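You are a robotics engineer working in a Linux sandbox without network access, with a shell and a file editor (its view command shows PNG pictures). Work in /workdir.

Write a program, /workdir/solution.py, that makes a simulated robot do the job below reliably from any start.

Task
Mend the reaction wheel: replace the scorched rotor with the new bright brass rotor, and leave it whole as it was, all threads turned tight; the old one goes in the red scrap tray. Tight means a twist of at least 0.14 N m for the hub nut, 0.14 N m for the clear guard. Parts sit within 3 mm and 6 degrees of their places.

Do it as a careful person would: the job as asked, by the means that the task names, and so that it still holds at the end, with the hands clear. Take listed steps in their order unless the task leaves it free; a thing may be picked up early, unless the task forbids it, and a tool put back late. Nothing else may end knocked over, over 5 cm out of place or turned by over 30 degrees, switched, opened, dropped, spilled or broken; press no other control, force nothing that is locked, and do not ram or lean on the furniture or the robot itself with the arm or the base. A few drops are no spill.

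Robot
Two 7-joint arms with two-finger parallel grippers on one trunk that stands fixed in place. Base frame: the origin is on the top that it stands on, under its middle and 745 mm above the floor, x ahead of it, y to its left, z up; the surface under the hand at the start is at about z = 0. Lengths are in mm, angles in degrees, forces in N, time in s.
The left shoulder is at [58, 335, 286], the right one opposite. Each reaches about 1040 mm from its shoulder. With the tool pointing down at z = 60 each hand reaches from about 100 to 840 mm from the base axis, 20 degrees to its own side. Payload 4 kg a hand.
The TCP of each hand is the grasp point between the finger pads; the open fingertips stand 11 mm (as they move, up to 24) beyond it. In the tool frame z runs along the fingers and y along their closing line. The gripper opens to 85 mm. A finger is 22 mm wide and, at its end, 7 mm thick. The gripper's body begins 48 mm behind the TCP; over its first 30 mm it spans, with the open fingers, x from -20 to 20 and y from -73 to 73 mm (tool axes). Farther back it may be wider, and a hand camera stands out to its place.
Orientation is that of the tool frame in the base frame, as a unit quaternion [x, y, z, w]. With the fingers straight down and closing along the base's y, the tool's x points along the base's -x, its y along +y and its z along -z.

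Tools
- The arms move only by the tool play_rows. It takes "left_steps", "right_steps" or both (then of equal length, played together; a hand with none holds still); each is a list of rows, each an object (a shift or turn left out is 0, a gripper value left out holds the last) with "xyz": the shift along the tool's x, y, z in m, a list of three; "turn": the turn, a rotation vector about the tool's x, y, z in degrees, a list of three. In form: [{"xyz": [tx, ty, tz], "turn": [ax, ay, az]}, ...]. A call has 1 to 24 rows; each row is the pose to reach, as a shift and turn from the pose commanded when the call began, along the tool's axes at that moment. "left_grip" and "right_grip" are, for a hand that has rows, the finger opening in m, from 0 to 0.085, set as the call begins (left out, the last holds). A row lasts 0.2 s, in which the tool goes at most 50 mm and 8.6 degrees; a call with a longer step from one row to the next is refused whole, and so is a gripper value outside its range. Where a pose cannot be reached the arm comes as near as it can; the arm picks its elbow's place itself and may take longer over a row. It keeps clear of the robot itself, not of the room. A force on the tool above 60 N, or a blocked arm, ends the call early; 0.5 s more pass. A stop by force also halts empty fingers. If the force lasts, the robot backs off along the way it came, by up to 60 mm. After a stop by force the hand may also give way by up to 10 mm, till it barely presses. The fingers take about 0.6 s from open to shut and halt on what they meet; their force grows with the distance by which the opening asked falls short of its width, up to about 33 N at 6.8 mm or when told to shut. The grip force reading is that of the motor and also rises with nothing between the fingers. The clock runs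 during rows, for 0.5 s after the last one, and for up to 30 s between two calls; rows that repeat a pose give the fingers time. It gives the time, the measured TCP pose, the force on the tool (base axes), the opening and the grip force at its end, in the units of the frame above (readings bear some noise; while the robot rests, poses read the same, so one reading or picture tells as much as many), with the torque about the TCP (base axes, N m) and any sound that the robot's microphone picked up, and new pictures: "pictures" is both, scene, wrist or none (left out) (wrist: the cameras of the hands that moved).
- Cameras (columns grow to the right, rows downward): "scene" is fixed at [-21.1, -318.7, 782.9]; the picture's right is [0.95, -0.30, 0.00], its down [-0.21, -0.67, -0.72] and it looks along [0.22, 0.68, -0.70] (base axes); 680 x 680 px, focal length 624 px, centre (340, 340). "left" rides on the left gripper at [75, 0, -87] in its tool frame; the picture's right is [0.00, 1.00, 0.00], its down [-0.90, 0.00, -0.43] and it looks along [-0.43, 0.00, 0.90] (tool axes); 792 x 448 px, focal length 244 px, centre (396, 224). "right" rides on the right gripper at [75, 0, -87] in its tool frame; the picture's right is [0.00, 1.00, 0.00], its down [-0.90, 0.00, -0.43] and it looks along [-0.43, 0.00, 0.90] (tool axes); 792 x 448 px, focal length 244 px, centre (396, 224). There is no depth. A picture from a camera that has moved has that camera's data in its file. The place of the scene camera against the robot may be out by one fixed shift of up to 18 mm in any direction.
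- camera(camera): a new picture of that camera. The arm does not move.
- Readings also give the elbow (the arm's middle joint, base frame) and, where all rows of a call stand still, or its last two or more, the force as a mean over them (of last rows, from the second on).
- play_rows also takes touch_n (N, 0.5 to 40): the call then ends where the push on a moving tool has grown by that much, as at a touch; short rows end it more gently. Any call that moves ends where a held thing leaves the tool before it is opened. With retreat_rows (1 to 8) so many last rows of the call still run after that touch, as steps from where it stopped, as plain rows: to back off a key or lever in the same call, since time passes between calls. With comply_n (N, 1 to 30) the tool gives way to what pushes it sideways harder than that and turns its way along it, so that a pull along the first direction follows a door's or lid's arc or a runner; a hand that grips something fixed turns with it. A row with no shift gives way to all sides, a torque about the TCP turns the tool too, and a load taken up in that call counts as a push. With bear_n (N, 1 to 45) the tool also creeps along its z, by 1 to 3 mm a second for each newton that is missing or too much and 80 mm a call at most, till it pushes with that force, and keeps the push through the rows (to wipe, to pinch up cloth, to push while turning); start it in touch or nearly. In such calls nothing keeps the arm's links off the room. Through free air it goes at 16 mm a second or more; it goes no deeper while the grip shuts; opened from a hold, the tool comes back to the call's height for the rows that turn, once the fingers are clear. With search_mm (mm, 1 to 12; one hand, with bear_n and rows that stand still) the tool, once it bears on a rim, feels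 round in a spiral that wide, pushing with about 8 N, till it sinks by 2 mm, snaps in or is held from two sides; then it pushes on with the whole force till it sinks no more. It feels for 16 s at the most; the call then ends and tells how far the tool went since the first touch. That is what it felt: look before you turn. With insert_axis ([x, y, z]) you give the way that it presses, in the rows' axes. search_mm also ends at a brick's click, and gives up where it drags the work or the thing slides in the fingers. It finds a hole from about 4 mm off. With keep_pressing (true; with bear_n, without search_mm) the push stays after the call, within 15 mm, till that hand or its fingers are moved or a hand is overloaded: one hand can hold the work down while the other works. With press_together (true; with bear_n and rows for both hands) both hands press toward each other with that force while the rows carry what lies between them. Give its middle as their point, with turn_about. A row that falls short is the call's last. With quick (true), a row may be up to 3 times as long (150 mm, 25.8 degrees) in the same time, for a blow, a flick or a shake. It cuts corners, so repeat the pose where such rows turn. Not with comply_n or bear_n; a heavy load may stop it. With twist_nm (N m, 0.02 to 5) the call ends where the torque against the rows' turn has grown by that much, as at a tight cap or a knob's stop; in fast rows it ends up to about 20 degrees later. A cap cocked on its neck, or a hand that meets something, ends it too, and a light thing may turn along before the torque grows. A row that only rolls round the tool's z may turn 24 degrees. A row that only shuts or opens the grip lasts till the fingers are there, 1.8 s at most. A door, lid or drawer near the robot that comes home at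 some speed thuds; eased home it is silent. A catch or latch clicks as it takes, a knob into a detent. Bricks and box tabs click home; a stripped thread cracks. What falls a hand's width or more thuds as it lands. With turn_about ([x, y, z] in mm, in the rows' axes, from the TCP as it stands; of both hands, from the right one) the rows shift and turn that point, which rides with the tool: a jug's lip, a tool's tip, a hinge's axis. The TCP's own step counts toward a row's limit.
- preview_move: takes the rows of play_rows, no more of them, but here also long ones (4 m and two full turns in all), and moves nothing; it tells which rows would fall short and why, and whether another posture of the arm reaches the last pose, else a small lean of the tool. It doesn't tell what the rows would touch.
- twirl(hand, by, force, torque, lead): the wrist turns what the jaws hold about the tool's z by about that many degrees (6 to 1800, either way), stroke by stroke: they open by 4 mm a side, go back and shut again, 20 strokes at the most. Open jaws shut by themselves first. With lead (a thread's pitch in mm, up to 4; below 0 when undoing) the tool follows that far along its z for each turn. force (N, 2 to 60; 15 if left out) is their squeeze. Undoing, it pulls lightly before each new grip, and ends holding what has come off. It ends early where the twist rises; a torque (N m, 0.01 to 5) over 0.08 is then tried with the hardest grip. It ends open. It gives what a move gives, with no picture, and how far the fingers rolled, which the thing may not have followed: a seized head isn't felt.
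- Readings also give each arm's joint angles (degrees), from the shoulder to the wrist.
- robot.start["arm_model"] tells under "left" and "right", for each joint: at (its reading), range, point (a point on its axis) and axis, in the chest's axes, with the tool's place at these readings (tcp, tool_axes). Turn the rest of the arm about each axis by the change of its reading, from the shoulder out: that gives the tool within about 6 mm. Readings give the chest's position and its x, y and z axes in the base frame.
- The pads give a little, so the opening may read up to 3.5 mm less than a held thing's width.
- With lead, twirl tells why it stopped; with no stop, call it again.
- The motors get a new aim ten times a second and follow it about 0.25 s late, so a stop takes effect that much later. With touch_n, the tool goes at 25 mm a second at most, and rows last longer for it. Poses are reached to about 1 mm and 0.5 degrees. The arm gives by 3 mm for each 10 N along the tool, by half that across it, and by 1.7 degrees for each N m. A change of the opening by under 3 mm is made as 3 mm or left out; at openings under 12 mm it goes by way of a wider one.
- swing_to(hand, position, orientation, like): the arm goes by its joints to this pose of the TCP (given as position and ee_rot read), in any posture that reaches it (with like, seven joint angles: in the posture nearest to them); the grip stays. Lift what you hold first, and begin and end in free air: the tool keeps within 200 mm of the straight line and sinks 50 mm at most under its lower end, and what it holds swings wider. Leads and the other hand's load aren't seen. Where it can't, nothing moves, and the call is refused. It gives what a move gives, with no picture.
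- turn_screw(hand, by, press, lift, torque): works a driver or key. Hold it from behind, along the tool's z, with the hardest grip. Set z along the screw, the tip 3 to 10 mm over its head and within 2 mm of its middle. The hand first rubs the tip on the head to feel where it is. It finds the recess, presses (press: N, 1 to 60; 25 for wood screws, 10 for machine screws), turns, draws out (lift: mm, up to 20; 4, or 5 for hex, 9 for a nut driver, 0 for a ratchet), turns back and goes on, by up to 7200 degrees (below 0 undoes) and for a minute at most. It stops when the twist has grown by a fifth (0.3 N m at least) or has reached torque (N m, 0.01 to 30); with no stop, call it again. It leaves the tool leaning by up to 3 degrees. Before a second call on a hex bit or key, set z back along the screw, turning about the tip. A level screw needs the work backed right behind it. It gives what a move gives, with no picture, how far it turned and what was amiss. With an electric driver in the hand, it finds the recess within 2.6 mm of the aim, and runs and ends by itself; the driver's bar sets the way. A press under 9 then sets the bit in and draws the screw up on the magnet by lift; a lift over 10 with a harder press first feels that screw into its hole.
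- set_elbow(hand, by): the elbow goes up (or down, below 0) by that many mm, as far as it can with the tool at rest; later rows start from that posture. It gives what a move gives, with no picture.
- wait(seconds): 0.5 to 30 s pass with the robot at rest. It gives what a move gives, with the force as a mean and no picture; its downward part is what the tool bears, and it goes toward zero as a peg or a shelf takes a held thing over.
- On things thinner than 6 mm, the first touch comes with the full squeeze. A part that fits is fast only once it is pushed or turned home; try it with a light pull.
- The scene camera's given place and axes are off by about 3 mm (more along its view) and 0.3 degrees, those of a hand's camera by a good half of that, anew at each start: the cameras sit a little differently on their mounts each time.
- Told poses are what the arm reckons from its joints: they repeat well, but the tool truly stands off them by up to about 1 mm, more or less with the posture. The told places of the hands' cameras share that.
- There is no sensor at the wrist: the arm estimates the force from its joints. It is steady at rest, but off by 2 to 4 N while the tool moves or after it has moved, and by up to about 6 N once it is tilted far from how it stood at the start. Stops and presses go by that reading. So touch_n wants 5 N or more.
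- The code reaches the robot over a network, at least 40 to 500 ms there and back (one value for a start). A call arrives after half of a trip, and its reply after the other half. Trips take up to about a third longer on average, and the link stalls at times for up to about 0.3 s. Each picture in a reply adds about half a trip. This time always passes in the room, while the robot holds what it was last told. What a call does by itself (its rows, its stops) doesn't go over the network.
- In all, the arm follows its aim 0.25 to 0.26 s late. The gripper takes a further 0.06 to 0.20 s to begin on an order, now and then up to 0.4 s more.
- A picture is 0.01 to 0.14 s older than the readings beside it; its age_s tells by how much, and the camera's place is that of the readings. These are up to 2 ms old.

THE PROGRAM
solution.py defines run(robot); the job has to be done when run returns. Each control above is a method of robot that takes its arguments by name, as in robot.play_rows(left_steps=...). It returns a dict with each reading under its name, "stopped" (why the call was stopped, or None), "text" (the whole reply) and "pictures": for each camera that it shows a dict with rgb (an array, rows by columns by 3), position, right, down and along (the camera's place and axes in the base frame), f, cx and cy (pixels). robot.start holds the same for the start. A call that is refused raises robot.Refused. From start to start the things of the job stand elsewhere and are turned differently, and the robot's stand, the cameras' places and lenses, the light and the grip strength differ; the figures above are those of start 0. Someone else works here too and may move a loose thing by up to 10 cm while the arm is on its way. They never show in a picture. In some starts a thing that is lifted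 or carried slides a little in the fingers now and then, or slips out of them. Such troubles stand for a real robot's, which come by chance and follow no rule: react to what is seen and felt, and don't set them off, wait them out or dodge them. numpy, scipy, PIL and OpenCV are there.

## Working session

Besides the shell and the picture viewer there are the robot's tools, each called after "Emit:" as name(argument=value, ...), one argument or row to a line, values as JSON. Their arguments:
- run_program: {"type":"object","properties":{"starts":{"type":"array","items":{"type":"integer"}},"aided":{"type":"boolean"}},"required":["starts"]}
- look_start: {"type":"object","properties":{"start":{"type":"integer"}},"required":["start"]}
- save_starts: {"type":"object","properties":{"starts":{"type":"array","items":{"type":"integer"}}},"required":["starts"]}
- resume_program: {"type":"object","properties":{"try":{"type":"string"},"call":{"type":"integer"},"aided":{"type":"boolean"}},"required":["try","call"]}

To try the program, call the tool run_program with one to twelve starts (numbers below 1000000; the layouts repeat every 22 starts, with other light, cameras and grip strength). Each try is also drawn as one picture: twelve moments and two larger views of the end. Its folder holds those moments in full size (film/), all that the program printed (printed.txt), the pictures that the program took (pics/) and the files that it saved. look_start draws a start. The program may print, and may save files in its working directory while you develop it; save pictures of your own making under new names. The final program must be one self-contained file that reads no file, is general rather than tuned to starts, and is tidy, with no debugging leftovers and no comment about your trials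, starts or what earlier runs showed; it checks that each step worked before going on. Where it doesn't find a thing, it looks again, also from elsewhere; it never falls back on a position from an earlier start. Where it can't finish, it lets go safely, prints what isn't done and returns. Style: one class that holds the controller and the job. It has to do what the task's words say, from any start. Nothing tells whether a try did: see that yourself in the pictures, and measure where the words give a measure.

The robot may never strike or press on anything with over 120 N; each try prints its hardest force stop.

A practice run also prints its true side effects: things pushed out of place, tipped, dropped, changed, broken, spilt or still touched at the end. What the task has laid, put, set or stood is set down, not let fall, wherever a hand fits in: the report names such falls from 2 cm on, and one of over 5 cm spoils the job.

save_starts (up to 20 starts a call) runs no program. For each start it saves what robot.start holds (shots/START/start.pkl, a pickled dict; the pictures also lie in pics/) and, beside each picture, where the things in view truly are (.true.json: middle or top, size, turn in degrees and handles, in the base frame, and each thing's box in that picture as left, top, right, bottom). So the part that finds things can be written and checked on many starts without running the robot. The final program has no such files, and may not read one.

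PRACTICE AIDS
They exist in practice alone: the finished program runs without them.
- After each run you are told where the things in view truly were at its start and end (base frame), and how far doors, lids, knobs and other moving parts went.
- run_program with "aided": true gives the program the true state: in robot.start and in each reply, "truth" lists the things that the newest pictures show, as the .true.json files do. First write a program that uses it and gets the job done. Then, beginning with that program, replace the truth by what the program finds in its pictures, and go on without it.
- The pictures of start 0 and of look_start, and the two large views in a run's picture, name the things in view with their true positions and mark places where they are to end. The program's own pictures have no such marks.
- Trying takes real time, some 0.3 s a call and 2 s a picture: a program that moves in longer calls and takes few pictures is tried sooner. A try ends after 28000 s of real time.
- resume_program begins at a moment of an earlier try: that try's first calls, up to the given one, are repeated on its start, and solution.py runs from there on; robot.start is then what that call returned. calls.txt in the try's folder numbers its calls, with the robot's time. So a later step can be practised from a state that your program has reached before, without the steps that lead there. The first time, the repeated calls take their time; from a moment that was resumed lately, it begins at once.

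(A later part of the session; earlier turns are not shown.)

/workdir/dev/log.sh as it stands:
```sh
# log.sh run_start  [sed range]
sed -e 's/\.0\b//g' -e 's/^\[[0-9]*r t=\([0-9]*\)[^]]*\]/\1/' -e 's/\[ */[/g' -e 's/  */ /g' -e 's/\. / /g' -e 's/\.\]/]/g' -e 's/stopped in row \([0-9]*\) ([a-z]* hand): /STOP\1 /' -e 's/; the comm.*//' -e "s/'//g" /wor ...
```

```bash
cd /workdir && cat dev/p_4skills.py
```

```text
    # ---------------------------------------------------------------- taking and setting down

    def lower(self, pose, force=6):
        """Go down to a pose by feel. Returns how far over it the hand touched something, or None if it didn't."""
        stop = self.shift(pose, 2.5, touch_n=force, free=False)
        return None if stop is None else self.pose[self.hand].at[2] - pose.at[2]

    def clasp(self, name):
        """Shut the fingers on a part, and check by their width that they have it."""
        if not -4 < self.grip(0) - PARTS[name].width < 2:
            self.grip(PARTS[name].width + 14)
            raise Trouble(f"the fingers didn't get the {name}")

    def take(self, name, foot, heading, lean=0):
        """Come down on a part whose foot is at this place, and grip it."""
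        part = PARTS[name]
        pose = self.grasp_pose(name, foot, heading, lean)
        above = self.raised(part.height - part.tip + 8, pose)
        if not self.travel(self.raised(15, above), then=pose, opening=part.width + 14):
            raise Trouble(f"there is no clear way to the {name}")
        self.settle(above)
        if (self.lower(pose, 8) or 0) > 2:
            self.shift(self.raised(30))
            raise Trouble(f"the fingers came down on something at the {name}")
        self.settle(pose)
        self.clasp(name)

    def hold(self, name, foot):
        """Note that the fingers now carry a part that stood at this place."""
        pose = self.pose[self.hand]
        slip = self.grasp_pose(name, foot, pose.heading, pose.lean).at - self.measured(self.hand)[0]
        self.held, self.offset = name, float(slip[:2] @ unit(pose.heading))

    def draw_back(self, name, spare=14):
        """Open the fingers and draw them up clear of a part."""
        part, self.held = PARTS[name], None
        self.grip(part.width + spare)
        self.shift(self.raised(part.height - part.tip + 20), 10)

    def set_down(self, foot, heading, lean, spare=14):
        """Stand the held part on a level surface at this place. Returns whether the surface was found."""
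        name = self.held
        pose = self.grasp_pose(name, foot, heading, lean)
        if not self.travel(self.raised(40, pose), then=pose):
            return False
        self.settle(self.raised(18, pose))
        touch = self.lower(self.raised(-6, pose))
        if touch is None or touch > 6 + 11:
            self.shift(self.raised(40, pose))
            return False
        self.loose[name] = foot + [*(self.measured(self.hand)[0] - pose.at)[:2], 0]
        self.draw_back(name, spare)
        return True

    def free_spots(self, name, users):
        """Bare places on the table at which each (hand, lean) can hold a part, as (foot, pose of the first)."""
        radius = PARTS[name].radius
        cells, room = (np.float64(field[::4, ::4]) for field in self.table)
        gaps = np.min([self.off_things(cells + [0, 0, 2], (name,)), self.off_robot(self.hand, cells + [0, 0, 2])], axis=0)
        gaps = np.min([gaps, room] + [np.linalg.norm(cells[..., :2] - xy, axis=-1) - 30 for xy in self.barred], axis=0)
        gaps, cells = gaps.ravel() - radius, cells.reshape(-1, 3)
        wanted = 85 if name == "guard" else 55
        costs = np.linalg.norm(cells[:, :2] - self.wheel[:2], axis=1) / 3 + np.clip(wanted - gaps, 0, None) * 2
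        for hand, _ in users:
            reach = np.linalg.norm(cells[:, :2] - self.shoulder[hand][:2], axis=1)
            costs += np.clip(300 - reach, 0, None) + np.clip(reach - 600, 0, None)
        tried = []
        for k in np.argsort(costs):
            if gaps[k] > 12 and len(tried) < 60 and all(np.linalg.norm(cells[k] - cell) > 25 for cell in tried):
                tried.append(cells[k])
                grasps = [self.grasps(hand, name, cells[k], (lean,)) for hand, lean in users]
                if all(found and found[0][0] - abs(found[0][1].lean) < 8 for found in grasps):
                    yield cells[k], grasps[0][0][1]

    def park(self, *takers):
        """Set the held part down on a bare spot from which each (hand, lean) can take it again."""
        name, lean = self.held, self.pose[self.hand].lean
        for foot, pose in itertools.islice(self.free_spots(name, [(self.hand, lean), *takers]), 6):
            if self.hover(foot, pose):
                cells = self.grid(foot, PARTS[name].radius + 10, 3)
                if self.vacant(self.snap(), cells) and self.set_down(foot, pose.heading, lean):
                    return
            self.barred.append(foot[:2])
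        raise Trouble(f"there is no free spot for the {name}")

    def fetch(self, name, hand, lean=0):
        """Get a loose part into this hand at this lean; one that lies out of that reach is first moved.

        Returns False if the part turns out to be on the shaft.
        """
        for _ in range(8):
            if name not in self.loose:
                return False
            options = [(cost + 100 * ((taker, pose.lean) != (hand, lean)) + 5 * (taker != hand), taker, pose)
                       for taker in HANDS for cost, pose in self.grasps(taker, name, self.loose[name])]
            if not options:
                raise Trouble(f"no hand can get at the {name}")
            _, taker, pose = min(options, key=lambda option: option[0])
            self.use(taker)
            if self.sight_part(name, pose):
                self.take(name, self.loose[name], pose.heading, pose.lean)
                self.hold(name, self.loose.pop(name))
                self.shift(self.raised(25), 8)
                if (taker, pose.lean) == (hand, lean):
                    return True
                self.park((hand, lean))
        raise Trouble(f"the {name} can't be fetched")

    # ---------------------------------------------------------------- threads

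    def regrip(self, name, heading, look=False):
        """Open, roll to a heading, and grip a threaded part anew."""
        self.grip(PARTS[name].width + 14)
        self.shift(self.wheel_pose(name, self.rise[name], heading), roll_step=14)
        if look:
            self.see_wheel()
        self.settle(self.wheel_pose(name, self.rise[name], heading))
        self.clasp(name)

    def roll(self, name, by, step=10, press=0, **limits):
        """Turn the gripped part along its thread, undoing for a positive angle. Returns why it stopped and the angle.

        The wheel stands loose on the table: the hand presses it down, by so many mm, to keep it from turning along.
        """
        part = PARTS[name]
        if press:
            self.shift(self.raised(-press), 2, free=False)
        pose = self.pose[self.hand]
        climb = part.pitch * by / 360 + (0 if press else 0.4)
        stop = self.shift(self.raised(climb, pose._replace(heading=pose.heading + by)), roll_step=step, free=False, **limits)
        turned = by / 2 + wrap(self.pose[self.hand].heading - pose.heading - by / 2)
        self.rise[name] = float(np.clip(self.rise[name] + part.pitch * turned / 360, 0, part.thread))
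        return stop, turned

    def comes_along(self, by=3.5):
        """Pull lightly at what the fingers grip. Returns whether it follows; if not, the hand goes back."""
        pose, height = self.pose[self.hand], self.reading("position")[2]
        self.shift(self.raised(by, pose), 2, free=False)
        follows = self.reading("position")[2] - height > 2
        if not follows:
            self.shift(pose, 2, free=False)
        return follows

    def unscrew(self, name):
        """Undo a threaded part, stroke by stroke, till it is free in the fingers."""
        part, (low, high) = PARTS[name], self.span
        self.take(name, np.array([*self.wheel[:2], part.seat + self.rise[name]]), low)
        self.tight.discard(name)
        for stroke in range(int(1.6 * 360 * part.thread / part.pitch / (high - low))):
            if stroke:
                self.regrip(name, low, look=stroke % 3 == 1)
            self.roll(name, high - low, press=0 if self.rise[name] else PRESS)
            if self.rise[name] > 0.8 * part.thread and self.comes_along():
                return
        self.grip(part.width + 14)
        raise Trouble(f"the {name} doesn't come off")

    def start_thread(self, name):
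        """Set the held part on its thread and turn it till it is caught."""
        part, (low, high) = PARTS[name], self.span
        self.bring_over_shaft(name, high)
        touch = self.lower(self.wheel_pose(name, part.thread - 5, high))
        if touch is None or touch > 5 + 10:
            raise Trouble(f"the {name} didn't meet its thread")
        self.rise[name] = part.thread
        self.roll(name, low - high, press=1.5)
        if self.comes_along(5):
            raise Trouble(f"the {name} didn't catch its thread")
        self.mounted(name, self.rise[name])
        self.grip(part.width + 14)

    def tighten(self, name):
        """Turn a threaded part home, stroke by stroke."""
        part, (low, high) = PARTS[name], self.span
        climb = part.pitch * (high - low) / 360
        for stroke in range(int(1.6 * part.thread / climb)):
            self.regrip(name, high, look=stroke % 3 == 0)
            stop, _ = self.roll(name, low - high, 10 if self.rise[name] > 2 * climb else 5, PRESS, twist_nm=TWIST)
            if stop and self.is_tight(name):
                self.tight.add(name)
                self.rise[name] = 0.0
                self.draw_back(name)
                return
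        self.draw_back(name)
        raise Trouble(f"the {name} doesn't get tight")

    def is_tight(self, name):
        """Grip a threaded part anew and turn it slowly. Returns whether it stands against the twist at once."""
        self.regrip(name, np.mean(self.span))
        stop, turned = self.roll(name, -24, 1, PRESS, twist_nm=TWIST)
        return stop is not None and turned > -15

    # ---------------------------------------------------------------- the shaft

    def mounted(self, name, rise=None):
        """Note that a part is now on the wheel; a threaded one stands so far over its seat."""
        self.held = None
        self.loose.pop(name, None)
        self.stack.append(name)
        if PARTS[name].thread:
            self.rise[name] = PARTS[name].thread if rise is None else rise

    def bring_over_shaft(self, name, heading):
        """Bring the held part onto the wheel's axis, a little over the shaft's end."""
        self.sight_wheel(name, heading)
        pose = self.wheel_pose(name, OVER_SHAFT - PARTS[name].seat, heading)
        if not self.travel(pose):
            raise Trouble("there is no clear way to the wheel")
        start = PARTS[name].seat + PARTS[name].thread if PARTS[name].thread else SHAFT_TOP
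        self.settle(self.raised(start + 13 - OVER_SHAFT, pose), 8)

    def feel_for_hole(self):
        """Bear on the shaft's end and feel round till the held part slips over it."""
        at, turn = self.aim[self.hand]
        self.play(np.array([at, at]), Rotation.concatenate([turn, turn]), free=False, bear_n=10, search_mm=3)
        self.aim[self.hand] = self.measured(self.hand)
        self.resync()

    def slide_on(self, name):
        """Put the held part on the shaft, and let it down to its seat."""
        heading = np.mean(self.span)
        self.bring_over_shaft(name, heading)
        seated = self.wheel_pose(name, 0, heading)
        self.lower(self.raised(-5, seated))
        if self.reading("position")[2] > seated.at[2] + 10:
            self.feel_for_hole()
        if not -4 < self.reading("position")[2] - seated.at[2] < 10:
            raise Trouble(f"the {name} doesn't go on the shaft")
        self.mounted(name)
        self.draw_back(name)

    def take_off(self, name):
        """Take the topmost part off the wheel."""
        part = PARTS[name]
        heading = self.span[0] if part.thread else np.mean(self.span)
        self.sight_wheel(name, heading)
        if part.thread:
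            self.unscrew(name)
        else:
            self.take(name, np.array([*self.wheel[:2], part.seat]), heading)
        self.hold(name, np.array([*self.wheel[:2], 0]))
        self.stack.remove(name)
        heading = self.pose[self.hand].heading
        self.shift(self.wheel_pose(name, OVER_SHAFT - part.seat, heading), 5 if name == "guard" else 2.5, free=False)
```

```bash
cd /workdir && cat dev/p_5job.py; cat dev/dbg.py; cat dev/f.sh
```

```text
    # ---------------------------------------------------------------- the job

    def scrapped(self):
        return OLD in self.loose and self.loose[OLD][2] == TRAY_FLOOR

    def scrap(self):
        """Lay the old rotor in the middle of the tray."""
        for _ in range(5):
            foot = np.array([*self.tray[:2], TRAY_FLOOR])
            options = [(cost + 8 * ((hand, pose.lean) != (self.hand, self.pose[self.hand].lean)), hand, pose)
                       for hand in HANDS for cost, pose in self.grasps(hand, OLD, foot, spare=8)]
            if not options:
                raise Trouble("no hand can get into the tray")
            _, hand, pose = min(options, key=lambda option: option[0])
            if self.held and (hand, pose.lean) != (self.hand, self.pose[self.hand].lean):
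                self.park((hand, pose.lean))
            if not self.held and not self.fetch(OLD, hand, pose.lean):
                return
            if self.sight_tray(pose) and self.set_down(np.array([*self.tray[:2], TRAY_FLOOR]), pose.heading, pose.lean, 8):
                self.sight_part(OLD, pose)
                return
        raise Trouble(f"the {OLD} can't be laid in the tray")

    def left_to_do(self):
        """What isn't done yet, in the order of the work."""
        items = [] if self.scrapped() else [f"the {OLD} isn't in the tray"]
        for name in (NEW, "disc", "nut", "guard"):
            if name not in self.stack or OLD in self.stack:
                items.append(f"the {name} isn't mounted")
            elif PARTS[name].thread and name not in self.tight:
                items.append(f"the {name} isn't tight")
        return items

    def step(self):
        """Do the next step that the wheel's state calls for."""
        top = self.stack[-1] if self.stack else None
        if self.main is None:
            self.survey()
            self.calibrate()
        elif OLD in self.stack:
            self.take_off(top)
            self.scrap() if top == OLD else self.park()
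        elif not self.scrapped():
            self.scrap()
        elif top in self.rise and top not in self.tight:
            self.sight_wheel(top, self.span[1])
            self.take(top, np.array([*self.wheel[:2], PARTS[top].seat + self.rise[top]]), self.span[1])
            self.tighten(top)
        else:
            name = (NEW, "disc", "nut", "guard")[len(self.stack)]
            if self.fetch(name, self.main):
                if PARTS[name].thread:
                    self.start_thread(name)
                    self.tighten(name)
                else:
                    self.slide_on(name)

    def recover(self, trouble):
        """Get the hand free and clear after a step that went wrong."""
        name = self.held
        if isinstance(trouble, Dropped):
            self.held = None
            self.loose[name] = np.r_[self.pose[self.hand].at[:2], 0]
            self.shift(self.raised(40))
            self.seek(name)
        elif name:
            self.shift(self.raised(max(OVER_SHAFT + 25 - self.pose[self.hand].at[2], 10)), 5)
            self.park()
        else:
            self.shift(self.raised(max(OVER_WHEEL - self.pose[self.hand].at[2], 0)), 10)

    def mend(self):
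        trouble, setbacks = None, 0
        while (trouble or self.left_to_do()) and setbacks < 14:
            try:
                self.recover(trouble) if trouble else self.step()
                trouble = None
            except Trouble as setback:
                print("Setback:", setback)
                trouble, setbacks = setback, setbacks + 1
        self.rest()
        print("Not done: " + "; ".join(self.left_to_do()) if self.left_to_do() else "The wheel is mended.")


def run(robot):
    Mender(robot).mend()


import time, pickle, traceback
np.set_printoptions(precision=1, suppress=True, linewidth=200)
ALIAS = {'wheel motor base': 'wheel', 'bright brass rotor': 'brass rotor', 'encoder disc': 'disc', 'hub nut': 'nut', 'clear guard': 'guard', 'scrap': 'tray', 'scorched rotor': 'scorched rotor'}
class Dbg(Mender):
    t0 = time.time(); T = {}; n = 0
    def log(self, *a):
        with open('log.txt', 'a') as f: print(f"[{time.time()-self.t0:.0f}r t={self.now['time']}]", *a, file=f)
    def say(self, *a):
        print(f"[t={self.now['time']:.0f}]", *a, flush=True); self.log('##', *a)
    def state(self):
        return (f"{self.hand[0]} p={np.array(self.reading('position'))} h={bearing(self.measured(self.hand)[1].apply([1,0,0])):.0f} F={np.array(self.reading('wrist_force'))} "
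                f"Tz={self.reading('wrist_torque')[2]} w={self.reading('gripper_width')} el={np.array(self.reading('elbow')).astype(int)}")
    def snap(self):
        r = self.robot.camera(camera=self.hand); Dbg.n += 1
        for t in r.get('truth', []):
            if t['name'] in ALIAS: self.T[ALIAS[t['name']]] = t
        st = dict(now={k: v for k, v in self.now.items() if k not in ('pictures', 'truth')}, held=self.held, hand=self.hand, mount=dict(self.mount), wheel=self.wheel, loose=dict(self.loose), tray=self.tray, truth=r.get('truth'))
        p = dict(r['pictures'][self.hand]); p['rgb'] = cv2.imencode('.png', p['rgb'])[1]
        pickle.dump({'pic': p, 'st': st}, open(f'v{Dbg.n:03d}.pkl', 'wb'))
        self.log('snap', Dbg.n, ' | '.join(f"{ALIAS[t['name']]} {t['centre']} y{t.get('yaw')}" for t in r.get('truth', []) if t['name'] in ALIAS and 'centre' in t))
        return self.view(self.hand, r['pictures'][self.hand])
    def play(self, places, turns, **k):
        try: stop = super().play(places, turns, **k)
        except Dropped: self.log('   DROP', self.state(), self.now['text'][-300:]); raise
        snd = [l for l in self.now['text'].split('\n') if not l.startswith(('time', 'left', 'right', 'chest', 'stopped in'))and l]
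        self.log('   play', len(places), {a: b for a, b in k.items() if b is not None and a != 'free'} or '', self.state(), (stop or '')[:110], snd or '')
        return stop
    def reachable(self, way):
        ok = super().reachable(way)
        if not ok: self.log('not reachable', way[-1])
        return ok
    def probe(self, name, sign, limit, why):
        self.log('PROBE', name, why)
        self.shift(self.raised(-PRESS), 2, free=False)
        t0 = self.reading('wrist_torque')[2]; done = 0; out = []
        while done < limit:
            p = self.pose[self.hand]; d = 2 if abs(self.reading('wrist_torque')[2] - t0) > 0.1 or sign > 0 else 4
            Mender.play(self, *self.timed([self.polar(self.hand, p), self.polar(self.hand, p._replace(heading=p.heading + sign * d))], 20, 1, ease=False), free=False)
            self.pose[self.hand] = p._replace(heading=p.heading + sign * d); done += d
            out.append(f"{done}:{self.reading('wrist_torque')[2] - t0:.2f}")
            if abs(self.reading('wrist_torque')[2] - t0) > 0.45: break
        t1 = self.reading('wrist_torque')[2]; w = self.reading('gripper_width'); self.grip(PARTS[name].width + 14)
        self.log('PROBED', ' '.join(out), 'w', w, 'release drop', round(t1 - self.reading('wrist_torque')[2], 2)); self.snap()
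        return done
    def probing(self):
        return PROBE and any(np.linalg.norm(self.wheel[:2] - xy) < 25 for xy in PROBE)
    def unscrew(self, name):
        if self.probing() and not self.rise[name]:
            self.take(name, np.array([*self.wheel[:2], PARTS[name].seat]), self.span[0]); self.probe(name, 1, 40, 'first undo'); self.draw_back(name)
        return Mender.unscrew(self, name)
    def tighten(self, name):
        Mender.tighten(self, name)
        if self.probing():
            self.snap(); self.take(name, np.array([*self.wheel[:2], PARTS[name].seat]), np.mean(self.span)); self.probe(name, 1, 50, 'undo mine')
            self.regrip(name, self.span[1]); self.probe(name, -1, 90, 'tighten again'); self.draw_back(name)
PROBE = [(140, 85), (358, 367)]
def wrapped(name, loud):
    def f(self, *a, **k):
        short = lambda v: v if isinstance(v, (str, bool, type(None))) else (np.round(v, 1) if isinstance(v, (float, np.ndarray)) and np.size(v) < 7 else (f'({v.at},{v.heading:.0f},{v.lean})' if isinstance(v, Pose) else (tuple(map(short, v)) if isinstance(v, tuple) and not isinstance(v, View) else (v if isinstance(v, int) else '.'))))
        (self.say if loud else self.log)('>', name, *map(short, a))
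        r = getattr(Mender, name)(self, *a, **k)
        if r is not None: self.log('<', name, short(r))
        if name in ('see_wheel', 'calibrate'): self.log('  wheel', self.wheel, 'mount', self.mount[self.hand].round(2).tolist(), 'span', self.span)
        if name == 'survey': self.log('  found', self.wheel, self.tray, self.loose, self.leaflet)
        return r
    return f
for name in 'take_off scrap start_thread slide_on seek recover feel_for_hole'.split(): setattr(Dbg, name, wrapped(name, False))
for name in 'survey calibrate see_wheel see_part sight_part sight_tray hover fetch park take set_down lower comes_along is_tight roll vacant outline'.split(): setattr(Dbg, name, wrapped(name, False))

def run(robot):
    d = Dbg(robot)
    try: d.mend()
    except Exception as e: d.say('FAILED', traceback.format_exc()[-700:])
    d.say('end')
# f.sh run from to
sh /workdir/dev/log.sh $1 400 | grep -v -E "^ " | sed -e 's/ el=\[[^]]*\]//' -e 's/ mount.*//' -e 's/the force on the tool changed.*/touch/' -e 's/np.float64//g' -e 's/{opening: \([0-9]*\)}/o\1/' -e 's/ play / /' | awk -v a=$2 -v b=$3 '$1>=a && $1<=b' | grep -v -E "> (roll|lower|see_wheel|vacant|outline)|< (see_wheel True|hover True|vacant)" | cut -c1-${4:-130}
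```

```bash
cd /workdir && ls runs | tail -20; ls runs/017_start16 | head -30; for s in 5 16 1 17 10 2; do echo "== $s"; cat runs/017_start$s/printed.txt | cut -c1-200 | tail -20; done; cat dev/log.sh; cat dev/vs.py; nproc
```

```text
015_start16
015_start17
015_start18
015_start19
015_start20
015_start21
015_start22
015_start23
015_start25
015_start32
016_start0
016_start1
016_start16
016_start5
017_start1
017_start10
017_start16
017_start17
017_start2
017_start5
calls.txt
film
film.png
log.txt
pics
printed.txt
solution.py
v001.pkl
v002.pkl
v003.pkl
v004.pkl
v005.pkl
v006.pkl
v007.pkl
v008.pkl
v009.pkl
v010.pkl
v011.pkl
v012.pkl
v013.pkl
v014.pkl
v015.pkl
v016.pkl
v017.pkl
v018.pkl
v019.pkl
v020.pkl
v021.pkl
v022.pkl
v023.pkl
== 5
Setback: there is no free spot for the nut
Setback: the arm met something on its way
Setback: the arm met something on its way
Setback: there is no free spot for the nut
Setback: the arm met something on its way
Setback: the arm met something on its way
Setback: there is no free spot for the nut
Setback: there is no free spot for the nut
Setback: there is no free spot for the nut
Setback: there is no free spot for the nut
Setback: there is no free spot for the nut
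Setback: there is no free spot for the nut
Setback: there is no free spot for the nut
Setback: there is no free spot for the nut
Not done: the scorched rotor isn't in the tray; the brass rotor isn't mounted; the disc isn't mounted; the nut isn't mounted; the guard isn't mounted
[t=633] end
== 16
Setback: there is no free spot for the nut
Setback: the scorched rotor is nowhere to be seen
Setback: the brass rotor left the fingers
Setback: the nut didn't meet its thread
Setback: the guard left the fingers
Setback: the guard is nowhere to be seen
Setback: the guard is nowhere to be seen
Setback: the guard is nowhere to be seen
Setback: the guard is nowhere to be seen
Setback: the guard is nowhere to be seen
Setback: the guard is nowhere to be seen
Setback: the guard is nowhere to be seen
Setback: the guard is nowhere to be seen
Setback: the guard is nowhere to be seen
Not done: the guard isn't mounted
[t=1568] end
== 1
Setback: the nut left the fingers
Setback: there is no free spot for the disc
Setback: the disc left the fingers
Setback: the disc is nowhere to be seen
Setback: the wheel isn't where it was
Setback: the wheel isn't where it was
Setback: the wheel isn't where it was
Setback: the wheel isn't where it was
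Setback: the wheel isn't where it was
Setback: the wheel isn't where it was
Setback: the wheel isn't where it was
Setback: the wheel isn't where it was
Setback: the wheel isn't where it was
Setback: the wheel isn't where it was
Not done: the scorched rotor isn't in the tray; the brass rotor isn't mounted; the disc isn't mounted; the nut isn't mounted; the guard isn't mounted
[t=832] end
== 17
Setback: the scorched rotor is nowhere to be seen
Setback: the fingers didn't get the disc
The wheel is mended.
[t=1130] end
== 10
Setback: there is no free spot for the nut
Setback: the arm met something on its way
Setback: the wheel isn't where it was
Setback: the wheel isn't where it was
Setback: the wheel isn't where it was
Setback: the wheel isn't where it was
Setback: the wheel isn't where it was
Setback: the wheel isn't where it was
Setback: the wheel isn't where it was
Setback: the wheel isn't where it was
Setback: the wheel isn't where it was
Setback: the wheel isn't where it was
Setback: the wheel isn't where it was
Setback: the wheel isn't where it was
Not done: the scorched rotor isn't in the tray; the brass rotor isn't mounted; the disc isn't mounted; the nut isn't mounted; the guard isn't mounted
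[t=578] end
== 2
Setback: the fingers didn't get the scorched rotor
Setback: the fingers didn't get the scorched rotor
Setback: the fingers didn't get the scorched rotor
Setback: the fingers didn't get the scorched rotor
Setback: the fingers didn't get the scorched rotor
Setback: the fingers didn't get the scorched rotor
Setback: the fingers didn't get the scorched rotor
Setback: the fingers didn't get the scorched rotor
Setback: the fingers didn't get the scorched rotor
Setback: the fingers didn't get the scorched rotor
Setback: the fingers didn't get the scorched rotor
Setback: the fingers didn't get the scorched rotor
Setback: the fingers didn't get the scorched rotor
Setback: the fingers didn't get the scorched rotor
Not done: the scorched rotor isn't in the tray; the brass rotor isn't mounted; the disc isn't mounted; the nut isn't mounted; the guard isn't mounted
[t=924] end
# log.sh run_start  [sed range]
sed -e 's/\.0\b//g' -e 's/^\[[0-9]*r t=\([0-9]*\)[^]]*\]/\1/' -e 's/\[ */[/g' -e 's/  */ /g' -e 's/\. / /g' -e 's/\.\]/]/g' -e 's/stopped in row \([0-9]*\) ([a-z]* hand): /STOP\1 /' -e 's/; the comm.*//' -e "s/'//g" /workdir/runs/$1/log.txt | cut -c1-${2:-170}
from data import *
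def loadv(path):
    d=pickle.load(open(path,'rb'));p=d['pic'];p['rgb']=cv2.imdecode(p['rgb'],1);st=d['st']
    n=int(path.split('start')[-1].split('/')[0]);m=mender(n)
    m.now=st['now'];m.held=st['held'];m.hand=st['hand'];m.mount=st['mount'];m.wheel=st['wheel'];m.loose=st['loose'];m.tray=st['tray']
    T={t['name']:t for t in st['truth'] or []}
    return m,m.view(m.hand,p),p,T
if __name__=='__main__':
    import sys
    ims=[]
    for a in sys.argv[2:]:
        r,k=a.split(':');m,v,p,T=loadv(f'/workdir/runs/{r}/v{int(k):03d}.pkl')
        im=p['rgb'][:,:,::-1].copy();im[np.isnan(v.logs[...,0])]//=2;cv2.putText(im,a,(5,440),0,.6,(0,255,255),2);ims.append(im)
    c=int(sys.argv[1])
    while len(ims)%c: ims.append(ims[0]*0)
    out=np.vstack([np.hstack(ims[k:k+c]) for k in range(0,len(ims),c)])
    if out.shape[1]>2000: out=cv2.resize(out,None,fx=2000/out.shape[1],fy=2000/out.shape[1],interpolation=cv2.INTER_AREA)
    cv2.imwrite('/workdir/tmp/s.png',out)
2
```

```bash
cd /workdir && for s in 5 16 1 ; do echo "== $s"; grep -n -B14 -A3 "DROP" runs/017_start$s/log.txt | sed -e 's/ el=\[[^]]*\]//' | cut -c1-260 | head -90; done
```

```text
== 5
== 16
593-[1015r t=642.5] < sight_part .
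594-[1015r t=642.5] > take brass rotor [ 329.3 -144.9    0. ] -60.2 0
595-[1017r t=644.2]    play 2 {'opening': 70} l p=[ 329.9 -144.4   58.7] h=-60 F=[ 0.7 -2.5 -0.2] Tz=0.19 w=70.4  ['stops so far: 1, the hardest at 66 N']
596-[1018r t=645.0]    play 1  l p=[ 329.4 -144.7   44.5] h=-60 F=[ 0.4 -2.9  0. ] Tz=0.22 w=70.4  ['stops so far: 1, the hardest at 66 N']
597-[1018r t=645.0] > lower ([ 329.3 -144.9   21.6],-60,0) 8
598-[1021r t=647.4]    play 9 {'touch_n': 8} l p=[ 329.9 -145.1   21.9] h=-60 F=[ 0.4 -2.1  0.3] Tz=0.14 w=70.4  ['stops so far: 1, the hardest at 66 N']
599-[1021r t=648.2]    play 1  l p=[ 329.9 -145.1   21.9] h=-60 F=[ 0.6 -2.1  0.4] Tz=0.14 w=70.4  ['stops so far: 1, the hardest at 66 N']
600-[1022r t=649.0]    play 1  l p=[ 329.9 -145.1   21.9] h=-60 F=[ 0.5 -2.2  0.4] Tz=0.15 w=70.4  ['stops so far: 1, the hardest at 66 N']
601-[1023r t=649.8]    play 1  l p=[ 329.9 -145.1   21.9] h=-60 F=[ 0.5 -2.1  0.2] Tz=0.14 w=70.4  ['stops so far: 1, the hardest at 66 N']
602-[1025r t=651.7]    play 2 {'opening': 0} l p=[ 329.4 -144.7   21.8] h=-60 F=[ 1.1 -2.6  0.1] Tz=0.17 w=55.2  ['stops so far: 1, the hardest at 66 N']
603-[1028r t=653.5]    play 6  l p=[ 328.9 -144.    46.9] h=-60 F=[ 0.6 -2.5 -4.1] Tz=0.17 w=55.2  ['stops so far: 1, the hardest at 66 N']
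604-[1028r t=653.5] < fetch True
605-[1028r t=653.5] > slide_on brass rotor
606-[1028r t=653.5] > hover [413.7 255.   55.3] ([413.6 255.  109.6],12,0) (0, 30)
607:[1036r t=659.7]    DROP l p=[253.  195.5 149. ] h=-5 F=[ 1.2 -2.   0.4] Tz=0.07 w=0.0 rn about the tool's z of: [310.0, -140.0]
608-chest position: [-0.0, -0.1, 285.9]
609-chest axes: [[1.0, 0.0001, 0.0], [-0.0001, 1.0, 0.0], [0.0, 0.0, 1.0]]
610-heard: thud
--
1026-[1791r t=1095.0] < outline (array([186.7,  -0.4,   0. ]), np.float64(1.0))
1027-[1791r t=1095.0] < see_part [186.8  -0.4   0. ]
1028-[1791r t=1095.0] < sight_part .
1029-[1791r t=1095.0] > take guard [186.8  -0.4   0. ] -69.1 0
1030-[1793r t=1096.9]    play 2 {'opening': 48} l p=[187.8  -0.7 132.6] h=-69 F=[ 0.1 -0.5 -0.3] Tz=0.15 w=48.3  ['stops so far: 1, the hardest at 66 N']
1031-[1794r t=1097.7]    play 1  l p=[186.8   0.1 117.5] h=-69 F=[0.9 0.  0.2] Tz=0.24 w=48.3  ['stops so far: 1, the hardest at 66 N']
1032-[1794r t=1097.7] > lower ([186.8  -0.4  94.7],-69,0) 8
1033-[1796r t=1100.3]    play 10 {'touch_n': 8} l p=[186.8   0.2  94.9] h=-69 F=[-0.4 -0.2 -0.4] Tz=0.21 w=48.3  ['stops so far: 1, the hardest at 66 N']
1034-[1797r t=1101.1]    play 1  l p=[186.9   0.1  95. ] h=-69 F=[-0.2 -0.1 -0.2] Tz=0.22 w=48.3  ['stops so far: 1, the hardest at 66 N']
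1035-[1799r t=1102.5]    play 2 {'opening': 0} l p=[186.8   0.1  95. ] h=-69 F=[-0.6 -0.2 -0.2] Tz=0.18 w=33.6  ['stops so far: 1, the hardest at 66 N']
1036-[1801r t=1104.3]    play 6  l p=[187.3   0.  119.9] h=-69 F=[ 0.9 -1.1 -2. ] Tz=0.16 w=33.6  ['stops so far: 1, the hardest at 66 N']
1037-[1801r t=1104.3] < fetch True
1038-[1801r t=1104.3] > start_thread guard
1039-[1801r t=1104.3] > hover [410.9 253.5  55.3] ([410.9 253.1 182.7],87,0) (0, 30)
1040:[1805r t=1107.0]    DROP l p=[206.3  58.9 222.9] h=-62 F=[ 1.5 -1.7  0.4] Tz=0.16 w=0.0 ow a turn about the tool's z of: [260.0, -170.0]
1041-chest position: [-0.0, -0.1, 285.9]
1042-chest axes: [[1.0, 0.0, 0.0], [0.0, 1.0, 0.0], [0.0, 0.0, 1.0]]
1043-heard: thud
== 1
239-[497r t=335.0]    play 2 {'opening': 0} l p=[253.7 185.8  90.3] h=-106 F=[-3.7 -2.7  1.9] Tz=0.02 w=23.9  
240-[497r t=335.0] > roll nut 150.0
241-[508r t=339.4]    play 18  l p=[253.7 185.9  91.1] h=43 F=[-2.2 -1.2  1.1] Tz=-0.12 w=23.9  
242-[508r t=339.4] < roll (None, np.float64(150.0))
243-[510r t=340.8]    play 2 {'opening': 37} l p=[253.7 185.9  91. ] h=43 F=[-1.8 -1.1  1. ] Tz=-0.11 w=36.9  
244-[514r t=344.2]    play 13  l p=[253.7 185.9  90.2] h=-107 F=[-1.1 -2.   1.5] Tz=-0.03 w=36.9  
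245-[516r t=345.2]    play 1  l p=[253.7 185.8  90.2] h=-107 F=[-1.1 -2.3  1.9] Tz=-0.04 w=36.9  
246-[519r t=346.8]    play 2 {'opening': 0} l p=[253.6 185.8  90.3] h=-107 F=[-1.6 -2.2  2.1] Tz=-0.02 w=22.4  
247-[519r t=346.8] > roll nut 150.0
248-[533r t=351.9]    play 18  l p=[253.5 185.9  90.9] h=43 F=[-1.2 -0.5  1.1] Tz=-0.03 w=22.4  
249-[533r t=351.9] < roll (None, np.float64(150.0))
250-[533r t=351.9] > comes_along
251-[536r t=353.1]    play 2  l p=[253.9 185.9  93.4] h=43 F=[-1.8  0.2 -9.1] Tz=0.01 w=22.4  
252-[536r t=353.1] < comes_along True
253:[540r t=355.6]    DROP l p=[254.  186.  114.7] h=43 F=[-0.9 -1.2  1.1] Tz=-0.06 w=0.0 right_elbow: [-54.0, -382.9, 687.1]
254-left joints allow a turn about the tool's z of: [360.0, -200.0]
255-chest position: [0.0, 0.0, 285.9]
256-chest axes: [[1.0, 0.0, 0.0], [0.0, 1.0, 0.0], [0.0, 0.0, 1.0]]
--
377-[765r t=444.6]    play 6  l p=[367.9 222.   73.2] h=11 F=[-6.4 -2.2  3.7] Tz=-0.1 w=22.4  ['stops so far: 4, the hardest at 73 N']
378-[768r t=446.0]    play 2  l p=[368.6 222.1  73.1] h=11 F=[-1.1 -0.5 -8.1] Tz=-0.16 w=22.1 stopped in row 2 (left hand): the force on the tool passed its limit at 68 N (the readings are from after the  ['stops so far: 5, the hardest at 73 N']
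379-[768r t=446.0] > lower ([368.6 222.6  21.9],11,0)
380-[772r t=447.2]    play 21 {'touch_n': 6} l p=[367.9 221.9  73. ] h=11 F=[-1.6 -1.  -8.8] Tz=-0.07 w=22.1 stopped in row 2 (left hand): the force on the tool changed by as much as was asked; the commanded pose now li ['stops so far: 5, the hardest at 73 N']
381-[772r t=447.2] < lower 51.1
382-[775r t=448.2]    play 1  l p=[368.  221.9  73. ] h=11 F=[-6.1 -1.6  5. ] Tz=-0.07 w=22.1  ['stops so far: 5, the hardest at 73 N']
383-[775r t=448.2] < set_down False
384-[775r t=448.2] > hover [  80.3 -129.5    0. ] ([  80.3 -129.8   27.9],-87,0)
385-[807r t=456.5]    play 30  l p=[  85.  -103.5   98.2] h=-87 F=[ 10.  -12.6  13. ] Tz=0.06 w=22.1  ['stops so far: 5, the hardest at 73 N']
386-[807r t=456.5] < hover True
387-[809r t=456.5] snap 29 wheel [83.0, -96.0, 59.0] y176.0 | brass rotor [29.0, 200.0, 8.0] y84.0 | disc [84.0, -100.0, 76.0] y-161.0 | nut [85.0, -104.0, 95.0] y-18.0 | guard [93.0, 58.0, 43.0] y-81.0 | scorched rotor [83.0, -97.0, 62.0] y-170.0
388-[809r t=456.5] > vacant . .
389-[809r t=456.5] < vacant .
390-[809r t=456.5] > hover [ 96.3 -97.5   0. ] ([ 96.3 -97.8  27.9],-95,0)
391:[817r t=459.6]    DROP l p=[109.8 -72.9  98.9] h=-93 F=[ 0.2 -1.2  5.3] Tz=-0.11 w=24.4 eft joints allow a turn about the tool's z of: [230.0, -230.0]
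392-chest position: [0.0, 0.0, 285.9]
393-chest axes: [[1.0, 0.0, 0.0], [0.0, 1.0, 0.0], [0.0, 0.0, 1.0]]
394-stops so far: 5, the hardest at 73 N
```

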